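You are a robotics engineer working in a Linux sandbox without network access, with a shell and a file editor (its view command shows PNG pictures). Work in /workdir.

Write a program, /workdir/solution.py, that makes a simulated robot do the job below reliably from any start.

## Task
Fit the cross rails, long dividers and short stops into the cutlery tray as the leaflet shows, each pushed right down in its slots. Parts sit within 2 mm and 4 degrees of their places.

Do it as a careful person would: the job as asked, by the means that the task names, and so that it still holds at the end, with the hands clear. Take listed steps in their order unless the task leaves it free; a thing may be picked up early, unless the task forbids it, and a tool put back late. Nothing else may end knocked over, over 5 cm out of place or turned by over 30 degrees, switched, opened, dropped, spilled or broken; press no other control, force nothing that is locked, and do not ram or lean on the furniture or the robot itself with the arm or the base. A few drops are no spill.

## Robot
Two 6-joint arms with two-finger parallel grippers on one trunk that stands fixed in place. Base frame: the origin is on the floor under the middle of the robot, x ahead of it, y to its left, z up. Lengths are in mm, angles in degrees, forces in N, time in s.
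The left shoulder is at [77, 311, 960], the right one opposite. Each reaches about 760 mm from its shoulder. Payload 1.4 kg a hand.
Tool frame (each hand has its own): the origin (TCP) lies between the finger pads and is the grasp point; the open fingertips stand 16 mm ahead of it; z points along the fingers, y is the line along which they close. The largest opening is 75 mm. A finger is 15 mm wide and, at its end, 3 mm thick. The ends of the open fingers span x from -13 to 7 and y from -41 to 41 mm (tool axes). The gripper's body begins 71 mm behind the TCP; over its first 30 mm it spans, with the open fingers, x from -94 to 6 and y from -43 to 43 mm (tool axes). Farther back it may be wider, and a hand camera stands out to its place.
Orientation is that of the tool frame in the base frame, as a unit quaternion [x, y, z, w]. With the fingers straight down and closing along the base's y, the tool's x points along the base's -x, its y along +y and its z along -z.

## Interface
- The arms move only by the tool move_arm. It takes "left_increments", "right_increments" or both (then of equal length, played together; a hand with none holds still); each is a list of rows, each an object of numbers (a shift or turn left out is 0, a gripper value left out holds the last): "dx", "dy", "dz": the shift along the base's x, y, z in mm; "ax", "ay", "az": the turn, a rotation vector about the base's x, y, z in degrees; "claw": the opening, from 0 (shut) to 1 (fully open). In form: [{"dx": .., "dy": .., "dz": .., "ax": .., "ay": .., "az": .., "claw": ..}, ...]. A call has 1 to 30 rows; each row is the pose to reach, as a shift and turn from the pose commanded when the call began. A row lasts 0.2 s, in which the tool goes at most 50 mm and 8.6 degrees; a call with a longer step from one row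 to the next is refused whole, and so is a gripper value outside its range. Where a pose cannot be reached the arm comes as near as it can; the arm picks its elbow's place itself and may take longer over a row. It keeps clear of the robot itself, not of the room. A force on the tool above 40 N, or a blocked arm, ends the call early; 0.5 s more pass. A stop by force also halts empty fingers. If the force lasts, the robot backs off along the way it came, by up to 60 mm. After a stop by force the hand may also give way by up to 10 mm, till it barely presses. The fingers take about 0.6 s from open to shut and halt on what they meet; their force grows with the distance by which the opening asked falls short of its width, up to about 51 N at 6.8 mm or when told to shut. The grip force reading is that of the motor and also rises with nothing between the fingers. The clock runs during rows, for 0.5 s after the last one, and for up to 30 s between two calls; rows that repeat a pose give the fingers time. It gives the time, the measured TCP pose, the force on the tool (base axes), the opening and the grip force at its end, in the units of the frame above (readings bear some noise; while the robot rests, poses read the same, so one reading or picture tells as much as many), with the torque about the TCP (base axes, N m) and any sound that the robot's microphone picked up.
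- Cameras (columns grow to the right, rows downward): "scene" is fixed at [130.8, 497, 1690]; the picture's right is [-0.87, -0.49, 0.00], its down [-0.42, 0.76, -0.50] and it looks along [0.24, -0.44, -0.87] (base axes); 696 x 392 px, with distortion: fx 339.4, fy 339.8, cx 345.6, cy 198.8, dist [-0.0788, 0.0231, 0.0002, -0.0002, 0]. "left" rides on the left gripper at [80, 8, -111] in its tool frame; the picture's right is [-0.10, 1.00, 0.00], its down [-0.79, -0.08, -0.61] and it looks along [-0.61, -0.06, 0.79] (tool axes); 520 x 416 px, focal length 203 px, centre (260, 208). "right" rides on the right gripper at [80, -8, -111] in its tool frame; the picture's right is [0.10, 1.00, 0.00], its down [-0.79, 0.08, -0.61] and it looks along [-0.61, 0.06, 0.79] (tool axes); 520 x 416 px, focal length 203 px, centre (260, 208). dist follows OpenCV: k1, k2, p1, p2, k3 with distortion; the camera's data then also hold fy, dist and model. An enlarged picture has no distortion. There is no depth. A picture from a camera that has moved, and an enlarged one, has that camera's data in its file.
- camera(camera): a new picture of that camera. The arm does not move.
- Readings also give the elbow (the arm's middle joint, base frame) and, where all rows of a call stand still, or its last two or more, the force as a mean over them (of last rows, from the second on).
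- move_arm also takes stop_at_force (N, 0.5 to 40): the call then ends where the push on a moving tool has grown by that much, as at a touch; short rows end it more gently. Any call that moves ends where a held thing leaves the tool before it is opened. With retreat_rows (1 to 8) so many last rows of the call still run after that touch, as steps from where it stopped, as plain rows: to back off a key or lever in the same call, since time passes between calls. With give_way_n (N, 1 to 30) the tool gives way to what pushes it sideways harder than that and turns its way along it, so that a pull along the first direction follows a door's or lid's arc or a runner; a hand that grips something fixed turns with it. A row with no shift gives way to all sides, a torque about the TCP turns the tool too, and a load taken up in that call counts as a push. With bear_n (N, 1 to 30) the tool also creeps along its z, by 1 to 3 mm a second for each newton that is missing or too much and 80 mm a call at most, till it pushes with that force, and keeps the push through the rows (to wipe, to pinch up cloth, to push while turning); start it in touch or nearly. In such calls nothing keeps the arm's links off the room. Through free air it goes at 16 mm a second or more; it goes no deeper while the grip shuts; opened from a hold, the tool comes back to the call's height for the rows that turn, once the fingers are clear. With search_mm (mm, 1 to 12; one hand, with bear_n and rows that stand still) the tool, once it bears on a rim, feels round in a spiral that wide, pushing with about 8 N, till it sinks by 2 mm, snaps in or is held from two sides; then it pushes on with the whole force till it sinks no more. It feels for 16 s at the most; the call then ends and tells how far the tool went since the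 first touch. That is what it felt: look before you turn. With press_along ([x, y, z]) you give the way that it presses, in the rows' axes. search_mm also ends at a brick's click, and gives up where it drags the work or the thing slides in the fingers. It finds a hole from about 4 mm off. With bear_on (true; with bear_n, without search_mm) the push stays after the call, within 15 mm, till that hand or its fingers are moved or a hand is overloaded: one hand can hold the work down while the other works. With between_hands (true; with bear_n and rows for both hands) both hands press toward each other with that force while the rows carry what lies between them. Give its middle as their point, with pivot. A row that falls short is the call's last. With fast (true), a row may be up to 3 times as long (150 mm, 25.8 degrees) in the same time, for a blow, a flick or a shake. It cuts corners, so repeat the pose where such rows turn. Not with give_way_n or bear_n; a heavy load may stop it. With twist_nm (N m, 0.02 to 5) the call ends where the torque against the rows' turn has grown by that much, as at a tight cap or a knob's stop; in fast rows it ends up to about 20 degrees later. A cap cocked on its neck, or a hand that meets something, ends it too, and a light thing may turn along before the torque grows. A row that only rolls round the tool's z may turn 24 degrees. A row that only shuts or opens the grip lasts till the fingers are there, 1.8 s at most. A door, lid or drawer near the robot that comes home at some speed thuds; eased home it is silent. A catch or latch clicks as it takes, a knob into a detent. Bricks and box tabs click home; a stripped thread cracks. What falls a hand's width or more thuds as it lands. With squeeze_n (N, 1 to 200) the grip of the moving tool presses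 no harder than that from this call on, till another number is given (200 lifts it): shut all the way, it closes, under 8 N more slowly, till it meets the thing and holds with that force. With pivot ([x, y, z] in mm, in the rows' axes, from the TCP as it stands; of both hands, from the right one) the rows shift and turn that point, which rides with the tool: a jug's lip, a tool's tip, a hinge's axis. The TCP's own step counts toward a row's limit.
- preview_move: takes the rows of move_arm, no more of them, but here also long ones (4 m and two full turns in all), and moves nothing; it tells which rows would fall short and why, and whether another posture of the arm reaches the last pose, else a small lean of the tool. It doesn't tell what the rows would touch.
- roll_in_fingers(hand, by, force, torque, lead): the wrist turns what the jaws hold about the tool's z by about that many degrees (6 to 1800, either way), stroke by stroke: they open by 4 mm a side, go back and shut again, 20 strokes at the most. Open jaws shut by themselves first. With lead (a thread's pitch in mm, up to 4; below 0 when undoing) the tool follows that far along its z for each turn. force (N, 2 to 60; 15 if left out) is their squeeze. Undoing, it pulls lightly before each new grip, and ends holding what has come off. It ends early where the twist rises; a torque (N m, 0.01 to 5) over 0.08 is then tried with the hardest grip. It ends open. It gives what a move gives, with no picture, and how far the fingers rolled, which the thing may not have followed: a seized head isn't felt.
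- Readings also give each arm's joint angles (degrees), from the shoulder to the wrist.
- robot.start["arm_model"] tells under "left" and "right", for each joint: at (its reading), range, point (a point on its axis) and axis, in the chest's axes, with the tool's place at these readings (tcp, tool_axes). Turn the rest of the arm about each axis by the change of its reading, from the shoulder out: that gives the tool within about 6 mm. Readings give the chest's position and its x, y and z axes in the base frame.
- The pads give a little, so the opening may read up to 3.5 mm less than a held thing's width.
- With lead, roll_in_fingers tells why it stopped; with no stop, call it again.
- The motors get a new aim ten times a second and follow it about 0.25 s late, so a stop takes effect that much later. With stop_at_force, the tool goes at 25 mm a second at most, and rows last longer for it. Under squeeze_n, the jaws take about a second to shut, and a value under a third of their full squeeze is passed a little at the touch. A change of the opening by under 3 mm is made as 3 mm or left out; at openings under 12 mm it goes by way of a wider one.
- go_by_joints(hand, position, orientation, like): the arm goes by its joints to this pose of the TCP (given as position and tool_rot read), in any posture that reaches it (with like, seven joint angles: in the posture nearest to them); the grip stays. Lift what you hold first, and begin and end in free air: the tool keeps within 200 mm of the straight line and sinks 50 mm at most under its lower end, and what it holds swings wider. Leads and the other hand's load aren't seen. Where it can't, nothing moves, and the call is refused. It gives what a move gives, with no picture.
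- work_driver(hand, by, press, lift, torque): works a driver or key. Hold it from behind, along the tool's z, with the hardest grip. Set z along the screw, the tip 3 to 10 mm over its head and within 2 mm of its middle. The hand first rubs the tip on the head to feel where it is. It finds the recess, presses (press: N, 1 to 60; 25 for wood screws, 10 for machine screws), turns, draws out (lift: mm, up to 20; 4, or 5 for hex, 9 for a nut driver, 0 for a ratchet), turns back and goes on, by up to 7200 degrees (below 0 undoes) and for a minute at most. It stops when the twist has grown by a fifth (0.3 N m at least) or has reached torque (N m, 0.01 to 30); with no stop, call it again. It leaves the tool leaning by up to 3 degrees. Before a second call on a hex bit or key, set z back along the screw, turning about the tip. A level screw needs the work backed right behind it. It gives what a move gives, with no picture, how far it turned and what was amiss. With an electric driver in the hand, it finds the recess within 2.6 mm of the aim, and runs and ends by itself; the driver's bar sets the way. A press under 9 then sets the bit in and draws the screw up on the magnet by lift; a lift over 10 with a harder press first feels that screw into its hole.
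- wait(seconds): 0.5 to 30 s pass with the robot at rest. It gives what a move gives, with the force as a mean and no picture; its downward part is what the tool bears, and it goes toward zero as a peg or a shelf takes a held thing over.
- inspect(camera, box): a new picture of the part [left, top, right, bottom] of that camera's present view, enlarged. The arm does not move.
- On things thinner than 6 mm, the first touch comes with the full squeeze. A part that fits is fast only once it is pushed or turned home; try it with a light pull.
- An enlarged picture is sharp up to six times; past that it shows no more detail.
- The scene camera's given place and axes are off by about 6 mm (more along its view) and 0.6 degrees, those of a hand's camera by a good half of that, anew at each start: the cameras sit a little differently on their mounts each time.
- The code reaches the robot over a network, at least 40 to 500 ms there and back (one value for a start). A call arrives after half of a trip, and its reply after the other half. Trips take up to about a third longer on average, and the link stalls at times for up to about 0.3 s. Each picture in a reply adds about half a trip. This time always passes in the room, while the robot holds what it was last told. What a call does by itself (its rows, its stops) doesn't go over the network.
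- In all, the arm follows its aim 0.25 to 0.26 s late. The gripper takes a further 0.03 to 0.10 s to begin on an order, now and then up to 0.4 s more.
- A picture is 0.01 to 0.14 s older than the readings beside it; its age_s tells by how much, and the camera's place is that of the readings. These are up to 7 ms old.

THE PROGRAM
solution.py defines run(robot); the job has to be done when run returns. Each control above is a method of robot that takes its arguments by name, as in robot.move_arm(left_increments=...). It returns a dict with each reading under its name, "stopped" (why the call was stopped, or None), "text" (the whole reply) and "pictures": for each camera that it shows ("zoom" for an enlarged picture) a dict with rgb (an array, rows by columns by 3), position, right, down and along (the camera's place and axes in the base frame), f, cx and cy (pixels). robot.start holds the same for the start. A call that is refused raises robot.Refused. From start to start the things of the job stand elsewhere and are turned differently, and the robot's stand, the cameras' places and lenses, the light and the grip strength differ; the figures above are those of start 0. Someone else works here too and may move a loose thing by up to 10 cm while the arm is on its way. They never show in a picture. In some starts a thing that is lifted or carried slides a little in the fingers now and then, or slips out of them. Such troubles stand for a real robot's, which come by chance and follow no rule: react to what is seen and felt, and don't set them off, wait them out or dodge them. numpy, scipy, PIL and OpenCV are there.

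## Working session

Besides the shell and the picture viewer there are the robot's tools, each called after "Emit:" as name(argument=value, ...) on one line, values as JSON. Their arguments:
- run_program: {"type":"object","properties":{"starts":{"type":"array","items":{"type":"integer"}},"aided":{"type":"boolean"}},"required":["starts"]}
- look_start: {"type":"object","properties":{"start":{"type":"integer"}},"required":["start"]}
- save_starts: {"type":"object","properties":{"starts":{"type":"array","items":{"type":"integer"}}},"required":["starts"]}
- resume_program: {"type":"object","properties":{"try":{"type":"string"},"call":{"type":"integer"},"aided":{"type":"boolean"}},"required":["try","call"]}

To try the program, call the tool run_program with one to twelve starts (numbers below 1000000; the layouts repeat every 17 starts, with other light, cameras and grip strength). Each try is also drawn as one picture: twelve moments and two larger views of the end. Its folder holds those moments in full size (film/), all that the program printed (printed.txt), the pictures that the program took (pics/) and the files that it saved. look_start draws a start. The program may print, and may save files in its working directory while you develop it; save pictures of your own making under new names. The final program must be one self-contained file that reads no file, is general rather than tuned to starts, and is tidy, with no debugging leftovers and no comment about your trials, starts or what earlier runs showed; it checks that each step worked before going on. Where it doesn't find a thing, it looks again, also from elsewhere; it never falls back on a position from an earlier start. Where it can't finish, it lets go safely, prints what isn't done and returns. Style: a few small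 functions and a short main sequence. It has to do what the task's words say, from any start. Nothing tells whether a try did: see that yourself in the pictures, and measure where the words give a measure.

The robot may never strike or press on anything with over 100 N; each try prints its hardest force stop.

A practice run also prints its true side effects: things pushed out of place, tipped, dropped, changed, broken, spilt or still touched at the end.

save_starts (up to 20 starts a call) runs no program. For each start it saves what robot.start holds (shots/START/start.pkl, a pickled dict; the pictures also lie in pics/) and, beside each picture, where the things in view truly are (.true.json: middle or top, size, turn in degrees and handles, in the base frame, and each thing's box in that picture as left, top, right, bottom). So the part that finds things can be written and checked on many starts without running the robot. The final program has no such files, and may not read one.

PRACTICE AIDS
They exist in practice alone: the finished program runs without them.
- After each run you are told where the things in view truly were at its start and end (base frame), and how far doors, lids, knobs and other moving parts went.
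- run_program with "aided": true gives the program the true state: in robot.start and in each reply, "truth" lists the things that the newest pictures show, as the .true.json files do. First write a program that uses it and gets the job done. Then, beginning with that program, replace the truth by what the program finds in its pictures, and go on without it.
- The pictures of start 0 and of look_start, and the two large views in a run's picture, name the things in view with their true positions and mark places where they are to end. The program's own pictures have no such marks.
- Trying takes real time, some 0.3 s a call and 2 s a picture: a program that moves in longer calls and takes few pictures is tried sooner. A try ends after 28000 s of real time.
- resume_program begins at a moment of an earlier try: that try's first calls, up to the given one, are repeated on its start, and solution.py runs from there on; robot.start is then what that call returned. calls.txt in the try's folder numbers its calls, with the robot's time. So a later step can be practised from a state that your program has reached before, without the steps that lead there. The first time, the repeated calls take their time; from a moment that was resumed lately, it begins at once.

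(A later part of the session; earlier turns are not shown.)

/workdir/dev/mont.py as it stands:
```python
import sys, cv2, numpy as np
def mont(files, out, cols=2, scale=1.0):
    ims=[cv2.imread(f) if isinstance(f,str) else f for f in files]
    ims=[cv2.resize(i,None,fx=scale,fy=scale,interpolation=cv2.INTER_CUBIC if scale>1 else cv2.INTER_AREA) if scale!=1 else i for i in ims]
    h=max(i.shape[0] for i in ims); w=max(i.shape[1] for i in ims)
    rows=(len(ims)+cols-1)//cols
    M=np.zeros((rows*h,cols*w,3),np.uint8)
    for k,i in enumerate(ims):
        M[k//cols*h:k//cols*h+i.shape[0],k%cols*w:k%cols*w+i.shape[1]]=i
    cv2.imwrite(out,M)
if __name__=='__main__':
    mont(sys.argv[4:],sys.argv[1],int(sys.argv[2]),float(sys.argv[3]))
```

```bash
cd /workdir/dev/src; cat f_skills.py g_main.py; cd ..; cat dbg.py inject.py exp8.py full.py rec.py
```

```text
RIM, EAR_LEDGE, PLAIN_LANE = 50, 12, 15
PRESS_ALONG = {RAIL: 35, DIVIDER: 70, STOP: 0}


def grasp(cell, plan):
    """Line the hand up with the part by sight, and shut it."""
    arm, part, away, views = plan.arm, plan.part, plan.grip.away, []
    cell.missed.append(part.pose @ plan.take)
    if part.shape is STOP:
        cell.stand_by(arm, part)
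        views = cell.observe(arm, part)
    cell.travel(arm, part.pose @ pose(70 * unit(away)) @ plan.take, FULL_OPENING)
    views.append(cell.look(arm))
    cell.place_eye(arm, views[-1], 2)
    spread = (3, 3, 3, 2, 2, 2) if part.strayed else (3, 3, 2, 0.3, 0.3, 1)
    if cell.see_part(part, views, part.pose, spread, (12, 9, 3 + 6 * part.strayed, 0, 0, 2), (2, 1.5, 3, 1, 1, 1)) < 0.5:
        raise Trouble(f'a {part.shape.name} is not where it was')
    arm.move(part.pose @ pose(away) @ plan.take, speed=100, opening=plan.opening, pause=2)
    if cell.see_part(part, [cell.look(arm)], part.pose, (0.5, 2, 0.7, 0.3, 0.3, 1), (0, 3, 0, 0, 0, 0), (1, 1.5, 1, 1, 1, 1)) < 0.4:
        raise Trouble(f'a {part.shape.name} is not under the hand')
    arm.move(part.pose @ plan.take, speed=60)
    if arm.settle(part.pose @ plan.take) > 5:
        raise Trouble(f'the hand does not get to a {part.shape.name}')
    arm.grip(0)
    debug('shut', miss=twist(inv(arm.tool) @ part.pose @ plan.take), w=arm.opening)
    if abs(arm.opening - plan.grip.width) > 3.5:
        raise Trouble(f'the fingers missed a {part.shape.name}')
    cell.missed.pop()
    arm.held, arm.hold = part, inv(arm.tool) @ part.pose @ plan.take @ inv(plan.grip.pose)


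def pick(cell, plan):
    """Take the part and lift it clear."""
    cell.make_room(plan.arm, raised(plan.part.pose @ plan.take, 60), raised(cell.tray.pose @ plan.seat @ plan.grip.pose, 70))
    grasp(cell, plan)
    plan.arm.move(raised(plan.arm.tool, 20), speed=50)


def hand_over(cell, plan):
    """One hand picks the part up as it lies and holds it out for the other to take by its top."""
    giver, part = plan.giver, plan.part
    cell.park(plan.arm)
    pick(cell, giver)
    cell.travel(giver.arm, cell.tray.pose @ giver.seat @ inv(giver.arm.hold))
    cell.stand_by(plan.arm, part)
    watch(cell, giver, 4)
    grasp(cell, plan)
    let_go(giver.arm, giver.grip.width + 20, -giver.arm.tool[:3, 2])
    cell.park(giver.arm)


def drag(cell, part):
    """Press the shut fingertips on a part that no hand gets round, and draw it toward free room."""
    others, spot = cell.besides(part), apply(part.pose, part.shape.size * (1 / 9, 0, 1 / 2))
    spot[2] += 100 * (1 - min(1, cast(spot + (0, 0, 100), spot[None], [part])[0][0]))

    def room(shift):
        return (clearances(np.vstack([part.points + shift / 2, part.points + shift]), others).mean()
                - np.linalg.norm(spot + shift - cell.middle) / 50)

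    def cost(option):
        arm, tool = option
        return strain(arm, [tool, raised(tool, 60)], 70) + crowding(tool, 0, others) + crowding(pose(shift) @ tool, 0, others)

    shift = max((30 * pose(turn=(0, 0, turn))[:3, 0] for turn in range(0, 360, 30)), key=room)
    tools = [hand_pose(spot, heading, lean) @ pose(np.negative(TIP)) for lean, heading in product((0, 20, 40), range(-90, 91, 30))]
    arm, tool = min(product(cell.arms, tools), key=cost)
    debug('drag', shift=shift, spot=spot, cost=cost((arm, tool)), arm=arm.side)
    if cost((arm, tool)) > HOPELESS:
        raise Trouble(f'a {part.shape.name} lies out of reach')
    cell.make_room(arm, arm.tool, tool)
    cell.travel(arm, raised(tool, 60), FULL_OPENING)
    cell.place_eye(arm, cell.look(arm), 2)
    arm.move(raised(tool, 12), speed=100, opening=0, pause=4)
    arm.settle(raised(tool, 12))
    start, end = (arm.aim_for(pose(share * shift) @ tool, np.r_[share * shift[:2] / 12, -6, 0, 0, 0]) for share in (0, 1))
    arm.play(arm.line(arm.aim, start, 30) + arm.line(start, end, 30))
    let_go(arm, 0)
    part.drags += 1


def offset(cell, plan):
    """Where the part is from its seat: lengthwise, and across and up at its two ends."""
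    seen = inv(cell.tray.pose @ plan.seat) @ plan.part.pose
    ends = apply(seen, np.outer((-1, 1), (plan.part.shape.size[0] / 2, 0, 0)))
    return seen[0, 3], ends[:, 1], ends[:, 2]


def both_views(cell, plan, doubt):
    far, own = cell.observe(cell.other(plan.arm), plan.part), cell.look(plan.arm)
    if not cell.place_eye(plan.arm, own, doubt) and not far:
        raise Trouble('neither camera sees the tray')
    return [own] + far


def watch(cell, plan, doubt=1):
    """Look at the held part and the tray with both hands' cameras. The part can slide and swivel between the pads."""
    arm, part = plan.arm, plan.part
    slip = twist(arm.hold @ plan.grip.pose) * (1, 0, 1, 0, 1, 0)
    arm.hold = pose(slip[:3], slip[3:]) @ inv(plan.grip.pose)
    views = both_views(cell, plan, doubt)
    part.pose = arm.tool @ arm.hold
    spread = (0.5 * doubt, 0.5, 0.5 * doubt, 0.25, 0.25 * doubt, 0.25)
    swivel = np.degrees(1 / np.linalg.norm(apply(arm.hold, part.shape.points)[:, ::2], axis=1).max())
    in_lane = part.shape is STOP and offset(cell, plan)[2].max() < RIM - 5
    for reach, stride in [(0, 2)] if in_lane else [(4 + 4 * doubt, 2), (39, 3)]:
        lattice = np.outer((reach, stride), (1, 0, 1, 0, swivel, 0)) + [[0], [1e-6]]
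        if cell.see_part(part, views, arm.tool, spread, *lattice, 0.15) > 0.55:
            break
    arm.hold = inv(arm.tool) @ part.pose
    along, across, heights = offset(cell, plan)
    debug('state', x=along, y=across, h=heights, F=arm.force, slip=twist(arm.hold @ plan.grip.pose), err=true_error(cell, plan))
    return along, across, heights


def work(cell, plan, place, push, shake=(0, 0, 0), rows=28):
    """Aim the part at a place near its seat and push it, shaking it lengthwise, across and round the upright.

    place, push (force and moment about the middle of the part's foot) and shake are in the seat's frame."""
    arm = plan.arm
    debug('work', offset=twist(place), push=push, shake=shake)
    place = cell.tray.pose @ plan.seat @ place
    tool = place @ inv(arm.hold)
    aims = []
    for phase in np.linspace(0, 2 * np.pi, rows if any(shake) else 1):
        along, across, turn = np.sin(phase * np.array((2, 1, 3))) * shake
        force, moment = np.add(push, (along, across, 0, 0, 0, turn)).reshape(2, 3) @ place[:3, :3].T
        aims.append(arm.aim_for(tool, np.r_[force, moment + np.cross(place[:3, 3] - tool[:3, 3], force)]))
    arm.play(arm.line(arm.aim, aims[0], 40) + aims[1:] + aims[-1:])


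def set_down(cell, plan, ledge):
    """Line the part up just over this place in the seat's frame, where it meets a ledge, and lower it there."""
    arm = plan.arm
    for _ in range(3):
        tool = cell.tray.pose @ plan.seat @ raised(pose(ledge), 5) @ inv(arm.hold)
        arm.move(tool, speed=60)
        arm.settle(tool)
        along, across, heights = watch(cell, plan, 2)
        if abs(along - ledge[0]) < 1 and np.abs(across - ledge[1]).max() < 1 + ledge[1] / 5 and np.ptp(heights) < 2.5:
            break
    arm.play(arm.line(arm.aim, raised(arm.aim, max(-8, ledge[2] - 0.5 - heights.mean())), 30))


def enter_grooves(cell, plan):
    """Get a long part's near end into its groove, push it home lengthwise, then find the far groove."""
    length, near = plan.part.shape.size[0], np.sign(plan.grip.pose[0, 0])
    ledge = (-1.5 * near, 0, RIM)
    set_down(cell, plan, ledge)
    work(cell, plan, pose(ledge), (0, 0, -3, 0, 0.3 * length * near, 0))
    for turn in range(6):
        along, across, heights = watch(cell, plan)
        if heights.max() < RIM - 3:
            return True
        if abs(along) > 4 or np.abs(across).max() > 5:
            return False
        force, dipped = 1.0 + 0.3 * turn, heights.min() < RIM - 2.5 and np.ptp(heights) > 0.7
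        low = (-1, 1)[heights.argmin()] if dipped else -np.sign(along)
        dip = pose((0, 0, RIM - 3), (0, low * np.degrees(6 / length), 0))
        work(cell, plan, dip, ((0.7 + 0.8 * dipped) * low, 0, -3 - dipped, 0, 0, 0), (0, force, force * length * dipped))
    return False


def pass_ledge(cell, plan, ledge, shake):
    set_down(cell, plan, ledge)
    work(cell, plan, pose(ledge), (0, 0, -2.5, 0, 0, 0))
    for turn in range(5):
        along, across, heights = watch(cell, plan)
        if heights.mean() < ledge[2] - 2.5:
            return True
        if abs(along) > 4 or heights.mean() > ledge[2] + 5:
            return False
        work(cell, plan, pose(ledge), (0, 0, -3, 0, 0, 0), np.array(shake) * (1 + turn / 4))
    return False


def enter_lane(cell, plan):
    """Get a stop's body between the lane's walls where they are plain, and then its ears into their notches."""
    return (pass_ledge(cell, plan, (0, PLAIN_LANE, RIM), (1.2, 0, 0))
            and sink(cell, plan, (0, PLAIN_LANE, EAR_LEDGE + 8))
            and pass_ledge(cell, plan, (0, 0, EAR_LEDGE), (0, 1.5, 120)))


def sink(cell, plan, goal=(0, 0, 0)):
    """Lower the part between its guides to this place in the seat's frame, shaking it where it catches."""
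    left, stuck = offset(cell, plan)[2].mean() - goal[2], 0
    while left > 2.5 + goal[2] / 4 and stuck < 5:
        if stuck:
            force = 1.0 + 0.4 * stuck
            work(cell, plan, raised(pose(goal), left), (0, 0, -4, 0, 0, 0), (force, force, 100 * force))
        else:
            work(cell, plan, raised(pose(goal), max(0, left - 26)), (0, 0, -1 if goal[2] else -3, 0, 0, 0))
        before, left = left, watch(cell, plan)[2].mean() - goal[2]
        stuck = stuck + 1 if before - left < (4 if stuck else min(before, 26) - 7) else 0
    return stuck < 5


def insert(cell, plan):
    """Bring the held part as far down into its seat as the grip allows."""
    arm, is_stop = plan.arm, plan.part.shape is STOP
    cell.travel(arm, cell.tray.pose @ plan.seat @ pose((0, PLAIN_LANE * is_stop, RIM + 22)) @ inv(arm.hold))
    cell.stand_by(cell.other(arm), plan.part)
    for _ in range(3):
        watch(cell, plan, 4)
        if plan.part.shape.size[2] - apply(inv(arm.hold), TIP)[2] < 8 and not plan.grip.short:
            raise Trouble(f'a {plan.part.shape.name} has slid down in the fingers')
        if (enter_lane if is_stop else enter_grooves)(cell, plan):
            if not plan.grip.short and sink(cell, plan):
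                work(cell, plan, np.eye(4), (0, 0, -8, 0, 0, 0))
            return
        arm.move(arm.tool, raised(arm.tool, RIM + 15 - offset(cell, plan)[2].min()), speed=60)
    raise Trouble(f'a {plan.part.shape.name} does not go into its slots')


def let_go(arm, opening, away=(0, 0, 1)):
    arm.held = None
    arm.play(arm.line(arm.aim, arm.aim_for(arm.tool), 60))
    arm.grip(min(opening, FULL_OPENING))
    arm.move(pose(np.multiply(away, 55)) @ arm.tool, speed=100, pause=2)


def put_back(cell, plan, origin):
    """Set the held part down where it was taken from, or on the tray if that was the other hand."""
    arm = plan.arm
    place = cell.tray.pose @ raised(plan.seat, RIM) if plan.giver else origin @ plan.take @ inv(plan.grip.pose)
    cell.travel(arm, raised(place, 25) @ inv(arm.hold))
    cell.place_eye(arm, cell.look(arm), 2)
    for height in (14, 2):
        arm.move(raised(place, height) @ inv(arm.hold), speed=40)
        arm.settle(raised(place, height) @ inv(arm.hold))
    arm.play(arm.line(arm.aim, raised(arm.aim, -8), 30))


def height_left(cell, plan):
    """How far the cameras see the freed part above its seat; infinite if it is not in or over its slots."""
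    part, tilt = plan.part, np.degrees(3 / plan.part.shape.size[0])
    views = both_views(cell, plan, 3)
    part.pose = cell.tray.pose @ plan.seat
    share = cell.see_part(part, views, part.pose, (0.3, 0.3, 1, 0.3, tilt / 3, 0.2), (0, 0, 42, 0, 9 * tilt, 0), (1, 1, 1.5, 1, tilt, 1))
    along, across, heights = offset(cell, plan)
    debug('state', x=along, y=across, h=heights, home=share, err=true_error(cell, plan))
    return heights.max() if share > 0.5 else np.inf


def press(cell, plan):
    """Push the part's higher end down with the shut fingertips."""
    arm, shape, heights = plan.arm, plan.part.shape, offset(cell, plan)[2]
    tool = cell.tray.pose @ plan.seat @ plan.grip.pose
    top = apply(cell.tray.pose @ plan.seat, (PRESS_ALONG[shape] * (-1, 1)[heights.argmax()], 0, shape.size[2]))
    tool = pose(top - apply(tool, TIP)) @ tool
    over = raised(tool, max(0, heights.max()) + 8)
    arm.move(raised(over, 25), opening=0, pause=4)
    arm.move(over, speed=60)
    arm.settle(over)
    aims = arm.line(arm.aim, arm.aim_for(tool), 30)
    arm.play(aims + arm.line(aims[-1], arm.aim_for(tool, np.array((0, 0, -7, 0, 0, 0))), 40))
    arm.move(tool, raised(over, 37), speed=100)
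    arm.grip(FULL_OPENING)


def press_home(cell, plan):
    """Press the freed part while it is not seen right down."""
    height = height_left(cell, plan)
    for turn in range(3):
        if height > 1.5 or plan.grip.short and not turn:
            press(cell, plan)
            height = height_left(cell, plan)
    if height > 2:
        raise Trouble(f'a {plan.part.shape.name} is not seen right down in its slots')


def slide_tray(cell, distance):
    """Take the tray by its near wall and slide it away from the robot."""
    walls = [(arm, hand_pose((-145, 30 * arm.sign, 38), -90 * arm.sign, 10) @ pose((0, 0, -16))) for arm in cell.arms]
    arm, wall = min(walls, key=lambda pair: strain(pair[0], [cell.ahead @ pair[1]], 90))
    cell.park(cell.other(arm))
    cell.stand_by(arm, cell.tray)
    cell.observe(arm, cell.tray)
    for height, opening in ((70, FULL_OPENING), (30, 34)):
        cell.travel(arm, raised(cell.ahead @ wall, height), opening)
        cell.place_eye(arm, cell.look(arm), 3)
    arm.move(cell.ahead @ wall, speed=60)
    if arm.settle(cell.ahead @ wall) < 5:
        arm.grip(0)
        before, goal = arm.tool, cell.ahead @ pose((distance, 0, -1)) @ wall
        debug('tray held', w=arm.opening, miss=gap(before, cell.ahead @ wall))
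        arm.move(goal, speed=50)
        arm.settle(goal, 3, 2)
        cell.move_tray(on_table(arm.tool @ inv(before) @ cell.tray.pose) @ inv(cell.tray.pose))
    let_go(arm, 34)
    cell.stand_by(arm, cell.tray)
    cell.observe(arm, cell.tray)
    debug('tray slid', tray=twist(cell.tray.pose))
def fit(cell, plan):
    """One go at taking a part and seating it."""
    debug('=====', name=plan.part.shape.name, arm=plan.arm.side, cost=plan.cost, seat=plan.seat[:2, 3], width=plan.grip.width, lean=np.degrees(np.arccos(-plan.grip.pose[2, 2])), giver=plan.giver.grip.width if plan.giver else 0)
    (hand_over if plan.giver else pick)(cell, plan)
    insert(cell, plan)
    let_go(plan.arm, plan.grip.width + 16)
    press_home(cell, plan)
    cell.loose.remove(plan.part)
    cell.tick_off(plan.part, plan.seat)


def free_hands(cell, plan, origin):
    """After a failed go, set the part down if it is still held, and open and lift the hands."""
    for step in filter(None, (plan, plan.giver)):
        if step.arm.held:
            with suppress(Trouble):
                put_back(cell, step, origin)
        let_go(step.arm, max(step.arm.opening, step.opening), unit(plan.part.pose[:3, :3] @ step.grip.away + (0, 0, 9)))
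        if step.giver:
            cell.park(step.arm)


def try_plan(cell, plan):
    part, origin = plan.part, plan.part.pose
    if not plan.arm or part.strayed and plan.cost > AWKWARD + 25 * part.drags:
        drag(cell, part)
        return recover(cell, part)
    try:
        fit(cell, plan)
    except Trouble as trouble:
        print(f'Trying again: {trouble}.')
        free_hands(cell, plan, origin)
        recover(cell, part)


def fill_seats(cell, shape):
    for _ in range(len(SEATS[shape]) + 8):
        search(cell, [shape])
        try_plan(cell, next_plan(cell, shape))
        if not cell.empty(shape):
            return
    raise Trouble(f'too many tries at a {shape.name}')


def fill_tray(cell):
    survey(cell)
    fill_seats(cell, RAIL)
    fill_seats(cell, DIVIDER)
    pulled = too_far(cell, STOP)
    if pulled:
        slide_tray(cell, -PULL)
    try:
        fill_seats(cell, STOP)
    finally:
        if pulled:
            slide_tray(cell, PULL)


def run(robot):
    cell = Cell(robot)
    try:
        fill_tray(cell)
    except (Trouble, robot.Refused) as trouble:
        print(f'Stopped: {trouble}.')
    for arm in cell.arms:
        cell.park(arm)
    left = [f'{len(cell.empty(shape))} {shape.name}' for shape in SEATS if cell.empty(shape)]
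    print('Not fitted: ' + ', '.join(left) if left else 'All nine parts are seated.')
import pickle
np.set_printoptions(precision=1, suppress=True, linewidth=220)
COUNT = [0]
LOGFILE = []
say = print


def log(*a):
    if not LOGFILE:
        LOGFILE.append(open('log.txt', 'w'))
    say(*a, file=LOGFILE[0], flush=True)


def print(*a):
    say(CALLS, *a)
    log(CALLS, 'SAID', *a)


LOG = []
DUMP = {}


def overlay(view, movers, things, scale=1.5):
    im = cv2.resize(view.rgb.astype(np.uint8)[:, :, ::-1], None, fx=scale, fy=scale, interpolation=cv2.INTER_CUBIC)
    _, pts, nor, st, _ = visible_edges(view, movers, things)
    if len(pts) == 0:
        return im
    px = view.project(pts)
    g_, w = find_edges(view, px, nor, st, 2)
    for p, g, c in zip(px, g_, w):
        q = ((p + 0.5) * scale - 0.5) * 16
        cv2.circle(im, (int(q[0]), int(q[1])), 16, (0, 255, 0) if abs(g) < 1.2 and c > .1 else (255, 0, 255), -1, cv2.LINE_AA, 4)
    return im


def debug(tag, view=None, movers=None, things=None, **values):
    name = ''
    if view is not None:
        COUNT[0] += 1
        name = 'd%03d_%s.jpg' % (COUNT[0], tag)
        cv2.imwrite(name, overlay(view, movers, things))
        DUMP[COUNT[0]] = dict(call=view.call, eye=view.eye, free=np.packbits(view.free), movers=[things.index(m) for m in movers if m in things],
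                              things=[(t.shape.name, t.pose) for t in things])
    log('[%d]' % CALLS[0], name or tag, *['%s=%s' % (k, np.round(v, 2) if not isinstance(v, str) else v) for k, v in values.items()])


CALLS = [0]


class Logged:
    def __init__(self, robot):
        self._robot, self.start, self.Refused, self.last = robot, robot.start, robot.Refused, robot.start
        self.truth = robot.start.get('truth')

    def __getattr__(self, name):
        def call(**kw):
            CALLS[0] += 1
            reply = getattr(self._robot, name)(**kw)
            self.truth = reply.get('truth') or self.truth
            if reply.get('truth') and CALLS[0] < 60:
                SEEN.extend(t for t in truth_things(self.truth) if t.shape is not TRAY)
            if 'time' in reply:
                self.last = reply
                extra = [l for l in reply['text'].split('\n') if l and not l.startswith(('left_', 'right_', 'time', 'chest', 'truth')) and 'joints allow' not in l]
                if extra or reply['stopped']:
                    log('[%d] NOTE' % CALLS[0], reply['stopped'], extra)
            return reply
        return call


_play = Arm.play


def logged_play(self, aims, opening=None, **kw):
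    before = (self.aim, self.reading)
    ok = _play(self, aims, opening, **kw)
    LOG.append((CALLS[0], self.side, before, np.array(aims), self.reading, self.joints, self.force, self.opening))
    return ok


Arm.play = logged_play


def truth_things(th):
    S = {'cutlery tray': (TRAY, 90), 'cross rail': (RAIL, 0), 'long divider': (DIVIDER, 90), 'short stop': (STOP, 0)}
    th = th['things'] if isinstance(th, dict) else th
    return [Thing(S[t['name']][0], pose((t['centre'][0], t['centre'][1], t['foot_top_z'][0]), (0, 0, t['yaw'] + S[t['name']][1]))) for t in th if t['name'] in S]


_view = View.__init__


def view_init(self, picture, eye):
    _view(self, picture, eye)
    self.call = CALLS[0]


View.__init__ = view_init


ROBOT = []


def true_error(cell, plan):
    '''Estimated minus true middle of the part, in the seat's frame.'''
    th = ROBOT[0].truth if ROBOT else None
    if not th:
        return 0
    th = th['things'] if isinstance(th, dict) else th
    part = plan.part
    middle = apply(part.pose, (0, 0, part.shape.size[2] / 2))
    trays = [t for t in truth_things(th) if t.shape is TRAY]
    same = [t for t in th if t['name'] == part.shape.name]
    if not trays or not same:
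        return 0
    true = min(same, key=lambda t: np.linalg.norm(t['centre'] - middle))
    tray = trays[0].pose
    if tray[:3, 0] @ cell.tray.pose[:3, 0] < 0:
        tray = tray @ pose(turn=(0, 0, 180))
    return np.r_[apply(inv(cell.tray.pose @ plan.seat), middle) - apply(inv(tray @ plan.seat), true['centre']), true['tilt']]


def guarded(main):
    def run(robot):
        robot = Logged(robot)
        ROBOT.append(robot)
        try:
            main(robot)
        finally:
            pickle.dump(LOG, open('log.pkl', 'wb'))
            pickle.dump(DUMP, open('dump.pkl', 'wb'))
    return run


def find_error(cell, part):
    '''Estimated minus true pose of a loose part relative to the tray, in the part's frame.'''
    things = truth_things(ROBOT[0].truth) if ROBOT and ROBOT[0].truth else []
    trays = [t for t in things if t.shape is TRAY]
    SEEN.extend(t for t in things if t.shape is not TRAY)
    if trays:
        SEEN_TRAY[:] = trays
    same = [t for t in SEEN if t.shape is part.shape]
    if not SEEN_TRAY or not same:
        return 0
    mine = SEEN_TRAY[0].pose @ inv(cell.tray.pose) @ part.pose
    return twist(inv(min(same, key=lambda t: np.linalg.norm(t.pose[:3, 3] - mine[:3, 3])).pose) @ mine)


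SEEN, SEEN_TRAY = [], []


def stray_error(cell, part):
    th = ROBOT[0].truth if ROBOT else None
    if not th:
        return 0
    th = th['things'] if isinstance(th, dict) else th
    trays = [t for t in truth_things(th) if t.shape is TRAY]
    same = [t for t in th if t['name'] == part.shape.name]
    if not trays or not same:
        return 0
    mine = trays[0].pose @ inv(cell.tray.pose) @ part.pose
    middle = apply(mine, (0, 0, part.shape.size[2] / 2))
    true = min(same, key=lambda t: np.linalg.norm(t['centre'] - middle))
    return np.r_[middle - true['centre'], np.degrees(np.arccos(mine[2, 2])), true['tilt']]
# debug only: lets the held part go at a random row of its carry
RNG = []
FUSE = [None]
_play2 = Arm.play


def dropping_play(self, aims, opening=None):
    if self.held and FUSE[0] is not None:
        if len(aims) > FUSE[0]:
            k = FUSE[0]
            FUSE[0] = None
            rows = [dict(zip(('dx', 'dy', 'dz', 'ax', 'ay', 'az'), gap(self.aim, aim).tolist())) for aim in aims[:k + 3][:30]]
            rows[min(k, len(rows) - 1)]['claw'] = min(1, (self.opening + 14) / 75)
            reply = self.robot.move_arm(**{self.side + '_increments': rows})
            self.read(reply)
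            self.aim = aims[len(rows) - 1]
            log('INJECTED drop at', np.round(twist(inv(CELL[0].tray.pose) @ self.held.pose)))
            name, self.held = self.held.shape.name, None
            _play2(self, [self.aim] * 4)
            raise Trouble(f'a {name} slipped out of the fingers')
        FUSE[0] -= len(aims)
    return _play2(self, aims, opening)


Arm.play = dropping_play
CELL = []
_cell = Cell.__init__


def cell_init(self, robot):
    _cell(self, robot)
    CELL.append(self)
    RNG.append(np.random.default_rng(int(abs(sum(robot.start['left_position']) * 1000))))


Cell.__init__ = cell_init
# debug only: some parts get one deliberate drop
_fit = fit
CHANCE = 0.55


def fit(cell, plan):
    rng = RNG[0]
    FUSE[0] = None
    if not plan.part.strayed and rng.random() < CHANCE:
        FUSE[0] = int(rng.integers(4, 36) if rng.random() < 0.8 else rng.integers(36, 110))
    try:
        _fit(cell, plan)
    finally:
        FUSE[0] = None


run = guarded(run)
run = guarded(run)
import sys,re
# compact view of the recovery steps of a run
for d in sys.argv[1:]:
    print('==',d); on=False; last=''
    for l in open(d+'/log.txt').read().split('\n'):
        l=re.sub(r' +',' ',l).replace('[ ','[').replace(' ]',']')
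        if 'INJECTED' in l or 'SAID' in l: on=True
        if not on or re.search('_eye|_part|strays|post|state|work|seek|peak',l): continue
        if '_stray' in l:
            k=l.split('share')[-1]
            if k==last: continue
            last=k
        print(l[:175].replace('name=','').replace('Trying again: ',''))
```

```bash
cd /workdir; python3 dev/rec.py runs/022_start5 | head -40; python3 dev/rec.py runs/022_start9 | head -30; ls runs/022_start5 | head -20; ls runs/022_start5/film
```

```text
== runs/022_start5
INJECTED drop at [-1. -77. 81. 0. 0. -0.]
[129] SAID a long divider slipped out of the fingers.
[143] d183_stray.jpg share=0.86 at=[-10. -156.3 22.9 -115.2 0. 0.] err=[-0. -0.7 -0.7 115.2 115.]
[143] drag shift=[-0. -30. 0.] spot=[467.7 -107.5 755.6] cost=0.0 arm=right
[166] d250_stray.jpg share=0.82 at=[-9.8 -156.8 23. -115.5 0.2 -0.] err=[0.3 -0.3 -0.8 115.5 116.]
[166] drag shift=[-0. -30. 0.] spot=[468.1 -108.2 755.5] cost=0.0 arm=right
[187] d317_stray.jpg share=0.83 at=[-8.8 -157.5 23.7 -116.5 0.2 -0.] err=[0.3 -0.1 -0.4 116.5 117.]
[187] drag shift=[-0. -30. 0.] spot=[469.1 -109. 755.9] cost=0.0 arm=right
[209] d384_stray.jpg share=0.85 at=[-8.6 -157.4 23.7 -116.4 0.2 0.] err=[-0.5 -0. -0.4 116.4 117.]
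[209] drag shift=[-0. -30. 0.] spot=[469.3 -109. 755.9] cost=0.0 arm=right
[229] d451_stray.jpg share=0.83 at=[-8.3 -158.2 24.5 -117.5 0.2 0.] err=[-0.2 -0.1 -1.1 117.5 118.]
[229] drag shift=[-0. -30. 0.] spot=[469.6 -110. 756.3] cost=0.0 arm=right
[249] d518_stray.jpg share=0.83 at=[-8.1 -158.6 25. -118.2 0.2 0.] err=[-0.1 0.4 -0.8 118.2 119.]
[249] drag shift=[-0. -30. 0.] spot=[469.7 -110.5 756.5] cost=0.0 arm=right
[269] d585_stray.jpg share=0.83 at=[-7.6 -157.3 23.4 -116.1 0.2 -0.1] err=[-0.6 0.1 -0.6 116.1 116.]
[269] drag shift=[-0. -30. 0.] spot=[470.2 -108.8 755.8] cost=0.0 arm=right
[289] d652_stray.jpg share=0.82 at=[-7.6 -157.3 23.4 -116. 0.2 0.] err=[-0.6 0.2 -0.6 116. 116.]
[289] drag shift=[-0. -30. 0.] spot=[470.2 -108.7 755.7] cost=0.0 arm=right
[309] d719_stray.jpg share=0.84 at=[-7.5 -157.5 23.8 -116.5 0.2 -0.] err=[-0.5 -0.1 -0.4 116.5 117.]
[309] drag shift=[-0. -30. 0.] spot=[470.3 -109.1 755.9] cost=0.0 arm=right
[329] d786_stray.jpg share=0.82 at=[-7.4 -157.5 23.8 -116.5 0.2 -0.] err=[-0.3 -0.1 -0.4 116.5 117.]
[329] drag shift=[-0. -30. 0.] spot=[470.5 -109. 755.9] cost=0.0 arm=right
[350] d853_stray.jpg share=0.83 at=[-7.1 -157.8 24. -116.8 0.2 -0.] err=[-0. 0.6 -1.2 116.8 117.]
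[350] SAID Stopped: too many tries at a long divider.
[352] SAID Not fitted: 3 long divider, 4 short stop

== runs/022_start9
INJECTED drop at [3. -95. 78. -1. 1. 34.]
[88] SAID a cross rail slipped out of the fingers.
[101] d122_stray.jpg share=0.95 at=[-25.3 -112.4 5.1 90.4 -0.9 -0.6] err=[-0.5 -0.4 0. 90.4 90.]
[101] drag shift=[-0. -30. 0.] spot=[310.9 -293.2 750.1] cost=0.0 arm=right
[124] d159_stray.jpg share=0.87 at=[-25.3 -116.2 4.9 90.1 -0.5 -0.5] err=[0.6 -0.1 -0.1 90.1 90.]
[124] drag shift=[-0. -30. 0.] spot=[310.9 -296.8 749.8] cost=0.0 arm=right
[144] d196_stray.jpg share=0.83 at=[-25.4 -117.2 6.6 94.3 -0.4 -0.1] err=[0.6 0.8 0.7 94.3 90.]
[144] drag shift=[-0. -30. 0.] spot=[310.9 -297.7 750.8] cost=0.0 arm=right
[164] d233_stray.jpg share=0.83 at=[-25.5 -117.6 6.5 94.9 -0. -0.] err=[0.5 0.5 0.6 94.9 90.]
[164] drag shift=[-0. -30. 0.] spot=[310.8 -298. 750.6] cost=0.0 arm=right
[184] d270_stray.jpg share=0.84 at=[-25.4 -117.7 6.8 94.9 0.1 -0.1] err=[0.6 0.3 0.9 94.9 90.]
[184] ===== cross rail arm=left cost=123.54 seat=[-10. 0.] width=10.0 lean=25.0 giver=22.0
[192] SAID the hand does not get to a cross rail.
[210] d309_stray.jpg share=0.83 at=[-25.5 -117.8 6.7 94.7 0. -0.] err=[0.5 0.2 0.8 94.7 90.]
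[210] ===== cross rail arm=left cost=131.21 seat=[-10. 0.] width=10.0 lean=25.0 giver=22.0
[218] SAID the hand does not get to a cross rail.
[236] d348_stray.jpg share=0.85 at=[-25.7 -118.1 6.4 94.7 -0. -0.1] err=[0.3 0.9 0.5 94.7 90.]
[236] ===== cross rail arm=left cost=120.13 seat=[-10. 0.] width=10.0 lean=25.0 giver=22.0
[244] SAID the hand does not get to a cross rail.
[262] d387_stray.jpg share=0.83 at=[-25.7 -118. 6.1 94.1 0.1 -0.1] err=[0.3 1. 0.3 94.1 90.]
[262] ===== cross rail arm=left cost=141.97 seat=[-10. 0.] width=10.0 lean=25.0 giver=22.0
[270] SAID the hand does not get to a cross rail.
[288] d426_stray.jpg share=0.82 at=[-25.7 -118.1 5.9 93.6 0.2 -0.2] err=[-0.7 1. 0.2 93.6 90.]
[288] SAID Stopped: too many tries at a cross rail.
[290] SAID Not fitted: 1 cross rail, 3 long divider, 4 short stop

calls.txt
d001_tray.jpg
d002_tray.jpg
d003_tray.jpg
d004_tray.jpg
d005_tray.jpg
d006_eye.jpg
d007_eye.jpg
d008_eye.jpg
d009_eye.jpg
d010_tray.jpg
d011_tray.jpg
d012_tray.jpg
d013_tray.jpg
d014_tray.jpg
d015_eye.jpg
d016_eye.jpg
d017_eye.jpg
d018_eye.jpg
d019_eye.jpg
00_0s.png
01_29s.png
02_92s.png
03_119s.png
04_149s.png
05_216s.png
06_272s.png
07_407s.png
08_525s.png
09_665s.png
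10_939s.png
11_1000s.png
```

```bash
cd /workdir; python3 dev/rec.py runs/022_start1 | head -70
```

```text
== runs/022_start1
INJECTED drop at [-2. -196. 24. -0. 0. -0.]
[38] SAID a cross rail slipped out of the fingers.
[51] d078_stray.jpg share=0.94 at=[-1.4 -194.9 4.4 -0.5 -0.1 -0.] err=[-0.4 0.2 -0.6 0.5 0.]
[51] ===== cross rail arm=right cost=0.0 seat=[-10. 0.] width=10.0 lean=0.0 giver=0
[60] shut miss=[-0.2 0.1 -1.2 0. -0.1 0.1] w=9.2
[93] ===== cross rail arm=right cost=0.0 seat=[-90. 0.] width=10.0 lean=0.0 giver=0
[101] shut miss=[-0.2 -0.5 -0.6 0. -0.1 -0.3] w=9.2
[130] ===== long divider arm=right cost=0.0 seat=[0. 51.5] width=6.0 lean=0.0 giver=0
[138] shut miss=[-0.7 -0.3 -0.6 -0. -0.4 0.1] w=5.3
INJECTED drop at [-3. -94. 78. 0. 0. -0.]
[142] SAID a long divider slipped out of the fingers.
[155] d213_stray.jpg share=0.96 at=[-13.7 -175.8 14.8 -89.3 3.3 -3.3] err=[0.1 0.1 -0.9 89.4 90.]
[155] ===== long divider arm=left cost=20.66 seat=[0. 51.5] width=6.0 lean=15.0 giver=50.0
[164] shut miss=[-0.3 0. -0.6 0. 0. 0.1] w=49.0
[178] shut miss=[0.1 -0.6 -0.6 -0.1 -0.2 -0.1] w=5.3
[201] NOTE None ["left hand out of reach, approached as far as the arm can: row 3 (row 3: the arm would meet the robot's body; short by 6.0 mm and 1.0 degrees)"]
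[215] ===== long divider arm=right cost=0.0 seat=[0. 0.] width=6.0 lean=0.0 giver=0
[223] shut miss=[-0.3 -0.3 -0.6 0.1 -0.1 0.1] w=5.3
[255] ===== long divider arm=right cost=0.0 seat=[0. -51.5] width=6.0 lean=0.0 giver=0
[262] shut miss=[-1.1 -0.2 -2.1 0.1 -0.2 -0.] w=5.3
[298] ===== short stop arm=right cost=0.0 seat=[95. 77.2] width=6.0 lean=0.0 giver=0
[308] shut miss=[-0.3 -0.1 0.2 -0.1 0. 0.1] w=5.3
[346] ===== short stop arm=right cost=0.0 seat=[50. 25.8] width=6.0 lean=0.0 giver=0
[356] shut miss=[-0.3 -0.8 -1.6 0.1 -0.2 -0.1] w=5.3
INJECTED drop at [32. 165. 19. -0. -0. 90.]
[358] SAID a short stop slipped out of the fingers.
[371] d433_stray.jpg share=0.88 at=[31.4 162.4 3.5 -0.2 0.4 -89.4] err=[-1.4 1.3 -1.4 0.3 0.]
[371] ===== short stop arm=right cost=0.0 seat=[95. -25.8] width=6.0 lean=0.0 giver=0
[382] shut miss=[-0.5 -0.5 -2.3 -0. -0.1 -0.1] w=5.1
[422] ===== short stop arm=right cost=0.0 seat=[50. 25.8] width=6.0 lean=0.0 giver=0
[432] shut miss=[0.8 -0.5 -0.7 -0.3 0. -0.2] w=5.3
[469] ===== short stop arm=right cost=0.0 seat=[50. -77.2] width=6.0 lean=0.0 giver=0
[481] shut miss=[0.8 0.4 -0.1 0.1 0.2 0.2] w=5.3
INJECTED drop at [69. 105. 80. 0. 0. 91.]
[485] SAID a short stop slipped out of the fingers.
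[500] d586_stray.jpg share=0.89 at=[111.8 160.8 1.9 78.7 48.5 45.4] err=[-1.4 1.6 -0.8 89.2 90.]
[500] ===== short stop arm=right cost=32.66 seat=[50. -77.2] width=56.0 lean=0.0 giver=50.0
[511] SAID the hand does not get to a short stop.
[531] d657_stray.jpg share=0.89 at=[112.2 160.5 2.4 80.8 47.6 46.5] err=[-1.1 1.2 -0.7 90.4 90.]
[531] ===== short stop arm=right cost=26.11 seat=[50. -77.2] width=6.0 lean=0.0 giver=44
[544] shut miss=[4.3 1. -2.3 -0.2 1.3 -0.1] w=43.0
[558] shut miss=[-0.3 0.1 -0.3 0.4 0.1 -0.3] w=5.3
[612] SAID All nine parts are seated.
```

```bash
cd /workdir; python3 dev/rec.py runs/022_start8 | head -50; ls runs/022_start8/*stray* | head -40
```

```text
== runs/022_start8
INJECTED drop at [-13. -178. 73. -0. 1. 10.]
[38] SAID a cross rail slipped out of the fingers.
[51] d079_stray.jpg share=0.79 at=[-5.5 -192.4 17. -89.8 4.1 -3.8] err=[-0.6 -0.4 -1. 89.9 90.]
[51] ===== cross rail arm=left cost=16.81 seat=[-90. 0.] width=10.0 lean=0.0 giver=22.0
[59] shut miss=[1.3 -0.3 0.5 0.2 0.1 0.3] w=20.7
[73] shut miss=[-0.2 -0.6 -0.4 0.2 -0.2 0.] w=9.0
[108] ===== cross rail arm=right cost=2.23 seat=[-10. 0.] width=10.0 lean=15.0 giver=0
[117] shut miss=[-0.5 1. -1. -0.2 0.3 -0.1] w=9.2
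[153] ===== long divider arm=right cost=3.75 seat=[0. 51.5] width=6.0 lean=30.0 giver=0
[163] shut miss=[-0.5 1.2 -0.3 -0.2 -0.2 -0.1] w=5.3
INJECTED drop at [1. 51. 82. 1. -1. -0.]
[167] SAID a long divider slipped out of the fingers.
[182] d225_stray.jpg share=0.93 at=[-11. 45.4 32.1 -0.1 10.6 0.1] err=[-0.4 0.4 -0.3 10.6 10.]
[182] ===== long divider arm=left cost=9.61 seat=[0. 51.5] width=6.0 lean=5.0 giver=0
[192] shut miss=[0.1 0.5 -1.4 -0.1 -0. -0.1] w=5.3
[218] ===== long divider arm=right cost=1.93 seat=[0. 0.] width=6.0 lean=15.0 giver=0
[229] shut miss=[0.3 0.7 -0.2 -0. -0. -0.1] w=5.3
INJECTED drop at [-2. -4. 50. -1. 1. 0.]
[243] SAID a long divider slipped out of the fingers.
[258] d329_stray.jpg share=0.94 at=[-0.6 0.2 6.2 -0. 0.1 -0.] err=[-0.5 0.2 0.2 0.1 0.]
[258] ===== long divider arm=right cost=0.62 seat=[0. -51.5] width=6.0 lean=5.0 giver=0
[268] shut miss=[-0.6 0.7 -0.6 -0. -0.2 -0.1] w=5.3
INJECTED drop at [1. -320. 76. -0. 1. 0.]
[271] SAID a long divider slipped out of the fingers.
[285] d399_stray.jpg share=0.07 at=[53.7 -379.2 47.1 -0.8 174. 38.2] err=[64.4 -53.8 -5.6 155.2 0.]
[295] d465_stray.jpg share=0.06 at=[-33.5 -352.7 3.1 2. -41.1 -158.7] err=[-25.9 -25.9 -5. 28.8 0.]
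[304] d531_stray.jpg share=0.24 at=[-60.2 -593.6 62.4 -144.8 -5.5 0.1] err=[-50.8 -264.3 11.9 144.9 0.]
[308] found long divider share=0.91 views=1 at=[416.5 -277.6 740.7 0.1 -0. -0.7] err=[-4.3 -2.2 -4.3 0.1 -0. 0.1]
[308] found long divider share=0.84 views=1 at=[417.1 -277.5 742. -0.1 -0.4 179.4] err=[-3.6 -2.1 -3. 0.1 0.4 -179.8]
[308] ===== long divider arm=right cost=0.62 seat=[0. -51.5] width=6.0 lean=5.0 giver=0
[315] shut miss=[-0.1 0.1 -0.9 0. 0.1 -0.] w=5.3
INJECTED drop at [2. -53. 82. 1. -0. 0.]
[319] SAID a long divider slipped out of the fingers.
[332] d604_stray.jpg share=0.83 at=[-7. -93.2 34.7 -89.8 6.6 9.8] err=[0.1 -0.2 -0.2 89.8 90.]
[332] drag shift=[26. 15. 0.] spot=[447.6 -27.8 772.1] cost=0.0 arm=left
[353] d671_stray.jpg share=0.87 at=[-7.5 -95.1 34.9 -89.9 7.1 9.3] err=[-0.1 -0.1 -0.1 90. 90.]
[353] drag shift=[26. 15. 0.] spot=[447.4 -30.1 772.2] cost=0.0 arm=left
[378] d738_stray.jpg share=0.83 at=[-7.8 -96.3 34.8 -89.7 7.5 9.] err=[-0.3 -0.3 -0.2 89.9 90.]
[378] drag shift=[-15. 26. 0.] spot=[447.2 -31.6 772.] cost=0.0 arm=left
[400] d805_stray.jpg share=0.86 at=[-7.9 -98.3 34.7 -89.5 8. 8.5] err=[-0. -0.3 -0.1 89.7 90.]
[400] drag shift=[-15. 26. 0.] spot=[447.5 -33.9 772.1] cost=0.0 arm=left
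[425] d872_stray.jpg share=0.82 at=[-7.7 -100. 34.6 -89.4 8.3 8.2] err=[0.4 -0. -0.2 89.7 90.]
[425] ===== long divider arm=left cost=94.4 seat=[0. -51.5] width=6.0 lean=15.0 giver=50.0
[433] SAID the hand does not get to a long divider.
[451] d941_stray.jpg share=0.81 at=[-7.6 -100. 34.6 -89.5 8.3 8.2] err=[-0.6 -0. -0.3 89.7 90.]
[451] ===== long divider arm=left cost=94.77 seat=[0. -51.5] width=6.0 lean=15.0 giver=50.0
[459] SAID the hand does not get to a long divider.
[477] d1010_stray.jpg share=0.81 at=[-7.5 -100. 34.5 -89.4 8.3 8.2] err=[-0.5 -0. -0.3 89.7 90.]
[477] SAID Stopped: too many tries at a long divider.
runs/022_start8/d079_stray.jpg
runs/022_start8/d080_stray.jpg
runs/022_start8/d081_stray.jpg
runs/022_start8/d1010_stray.jpg
runs/022_start8/d1011_stray.jpg
runs/022_start8/d1012_stray.jpg
runs/022_start8/d225_stray.jpg
runs/022_start8/d226_stray.jpg
runs/022_start8/d227_stray.jpg
runs/022_start8/d329_stray.jpg
runs/022_start8/d330_stray.jpg
runs/022_start8/d331_stray.jpg
runs/022_start8/d399_stray.jpg
runs/022_start8/d400_stray.jpg
runs/022_start8/d401_stray.jpg
runs/022_start8/d465_stray.jpg
runs/022_start8/d466_stray.jpg
runs/022_start8/d467_stray.jpg
runs/022_start8/d531_stray.jpg
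runs/022_start8/d532_stray.jpg
runs/022_start8/d533_stray.jpg
runs/022_start8/d604_stray.jpg
runs/022_start8/d605_stray.jpg
runs/022_start8/d606_stray.jpg
runs/022_start8/d671_stray.jpg
runs/022_start8/d672_stray.jpg
runs/022_start8/d673_stray.jpg
runs/022_start8/d738_stray.jpg
runs/022_start8/d739_stray.jpg
runs/022_start8/d740_stray.jpg
runs/022_start8/d805_stray.jpg
runs/022_start8/d806_stray.jpg
runs/022_start8/d807_stray.jpg
runs/022_start8/d872_stray.jpg
runs/022_start8/d873_stray.jpg
runs/022_start8/d874_stray.jpg
runs/022_start8/d941_stray.jpg
runs/022_start8/d942_stray.jpg
runs/022_start8/d943_stray.jpg
```

```bash
cd /workdir; python3 dev/mont.py /tmp/m.png 3 0.7 runs/022_start8/d604_stray.jpg runs/022_start8/d605_stray.jpg runs/022_start8/d606_stray.jpg runs/022_start5/d183_stray.jpg runs/022_start5/d184_stray.jpg runs/022_start9/d122_stray.jpg
```

```text
(no output)
```

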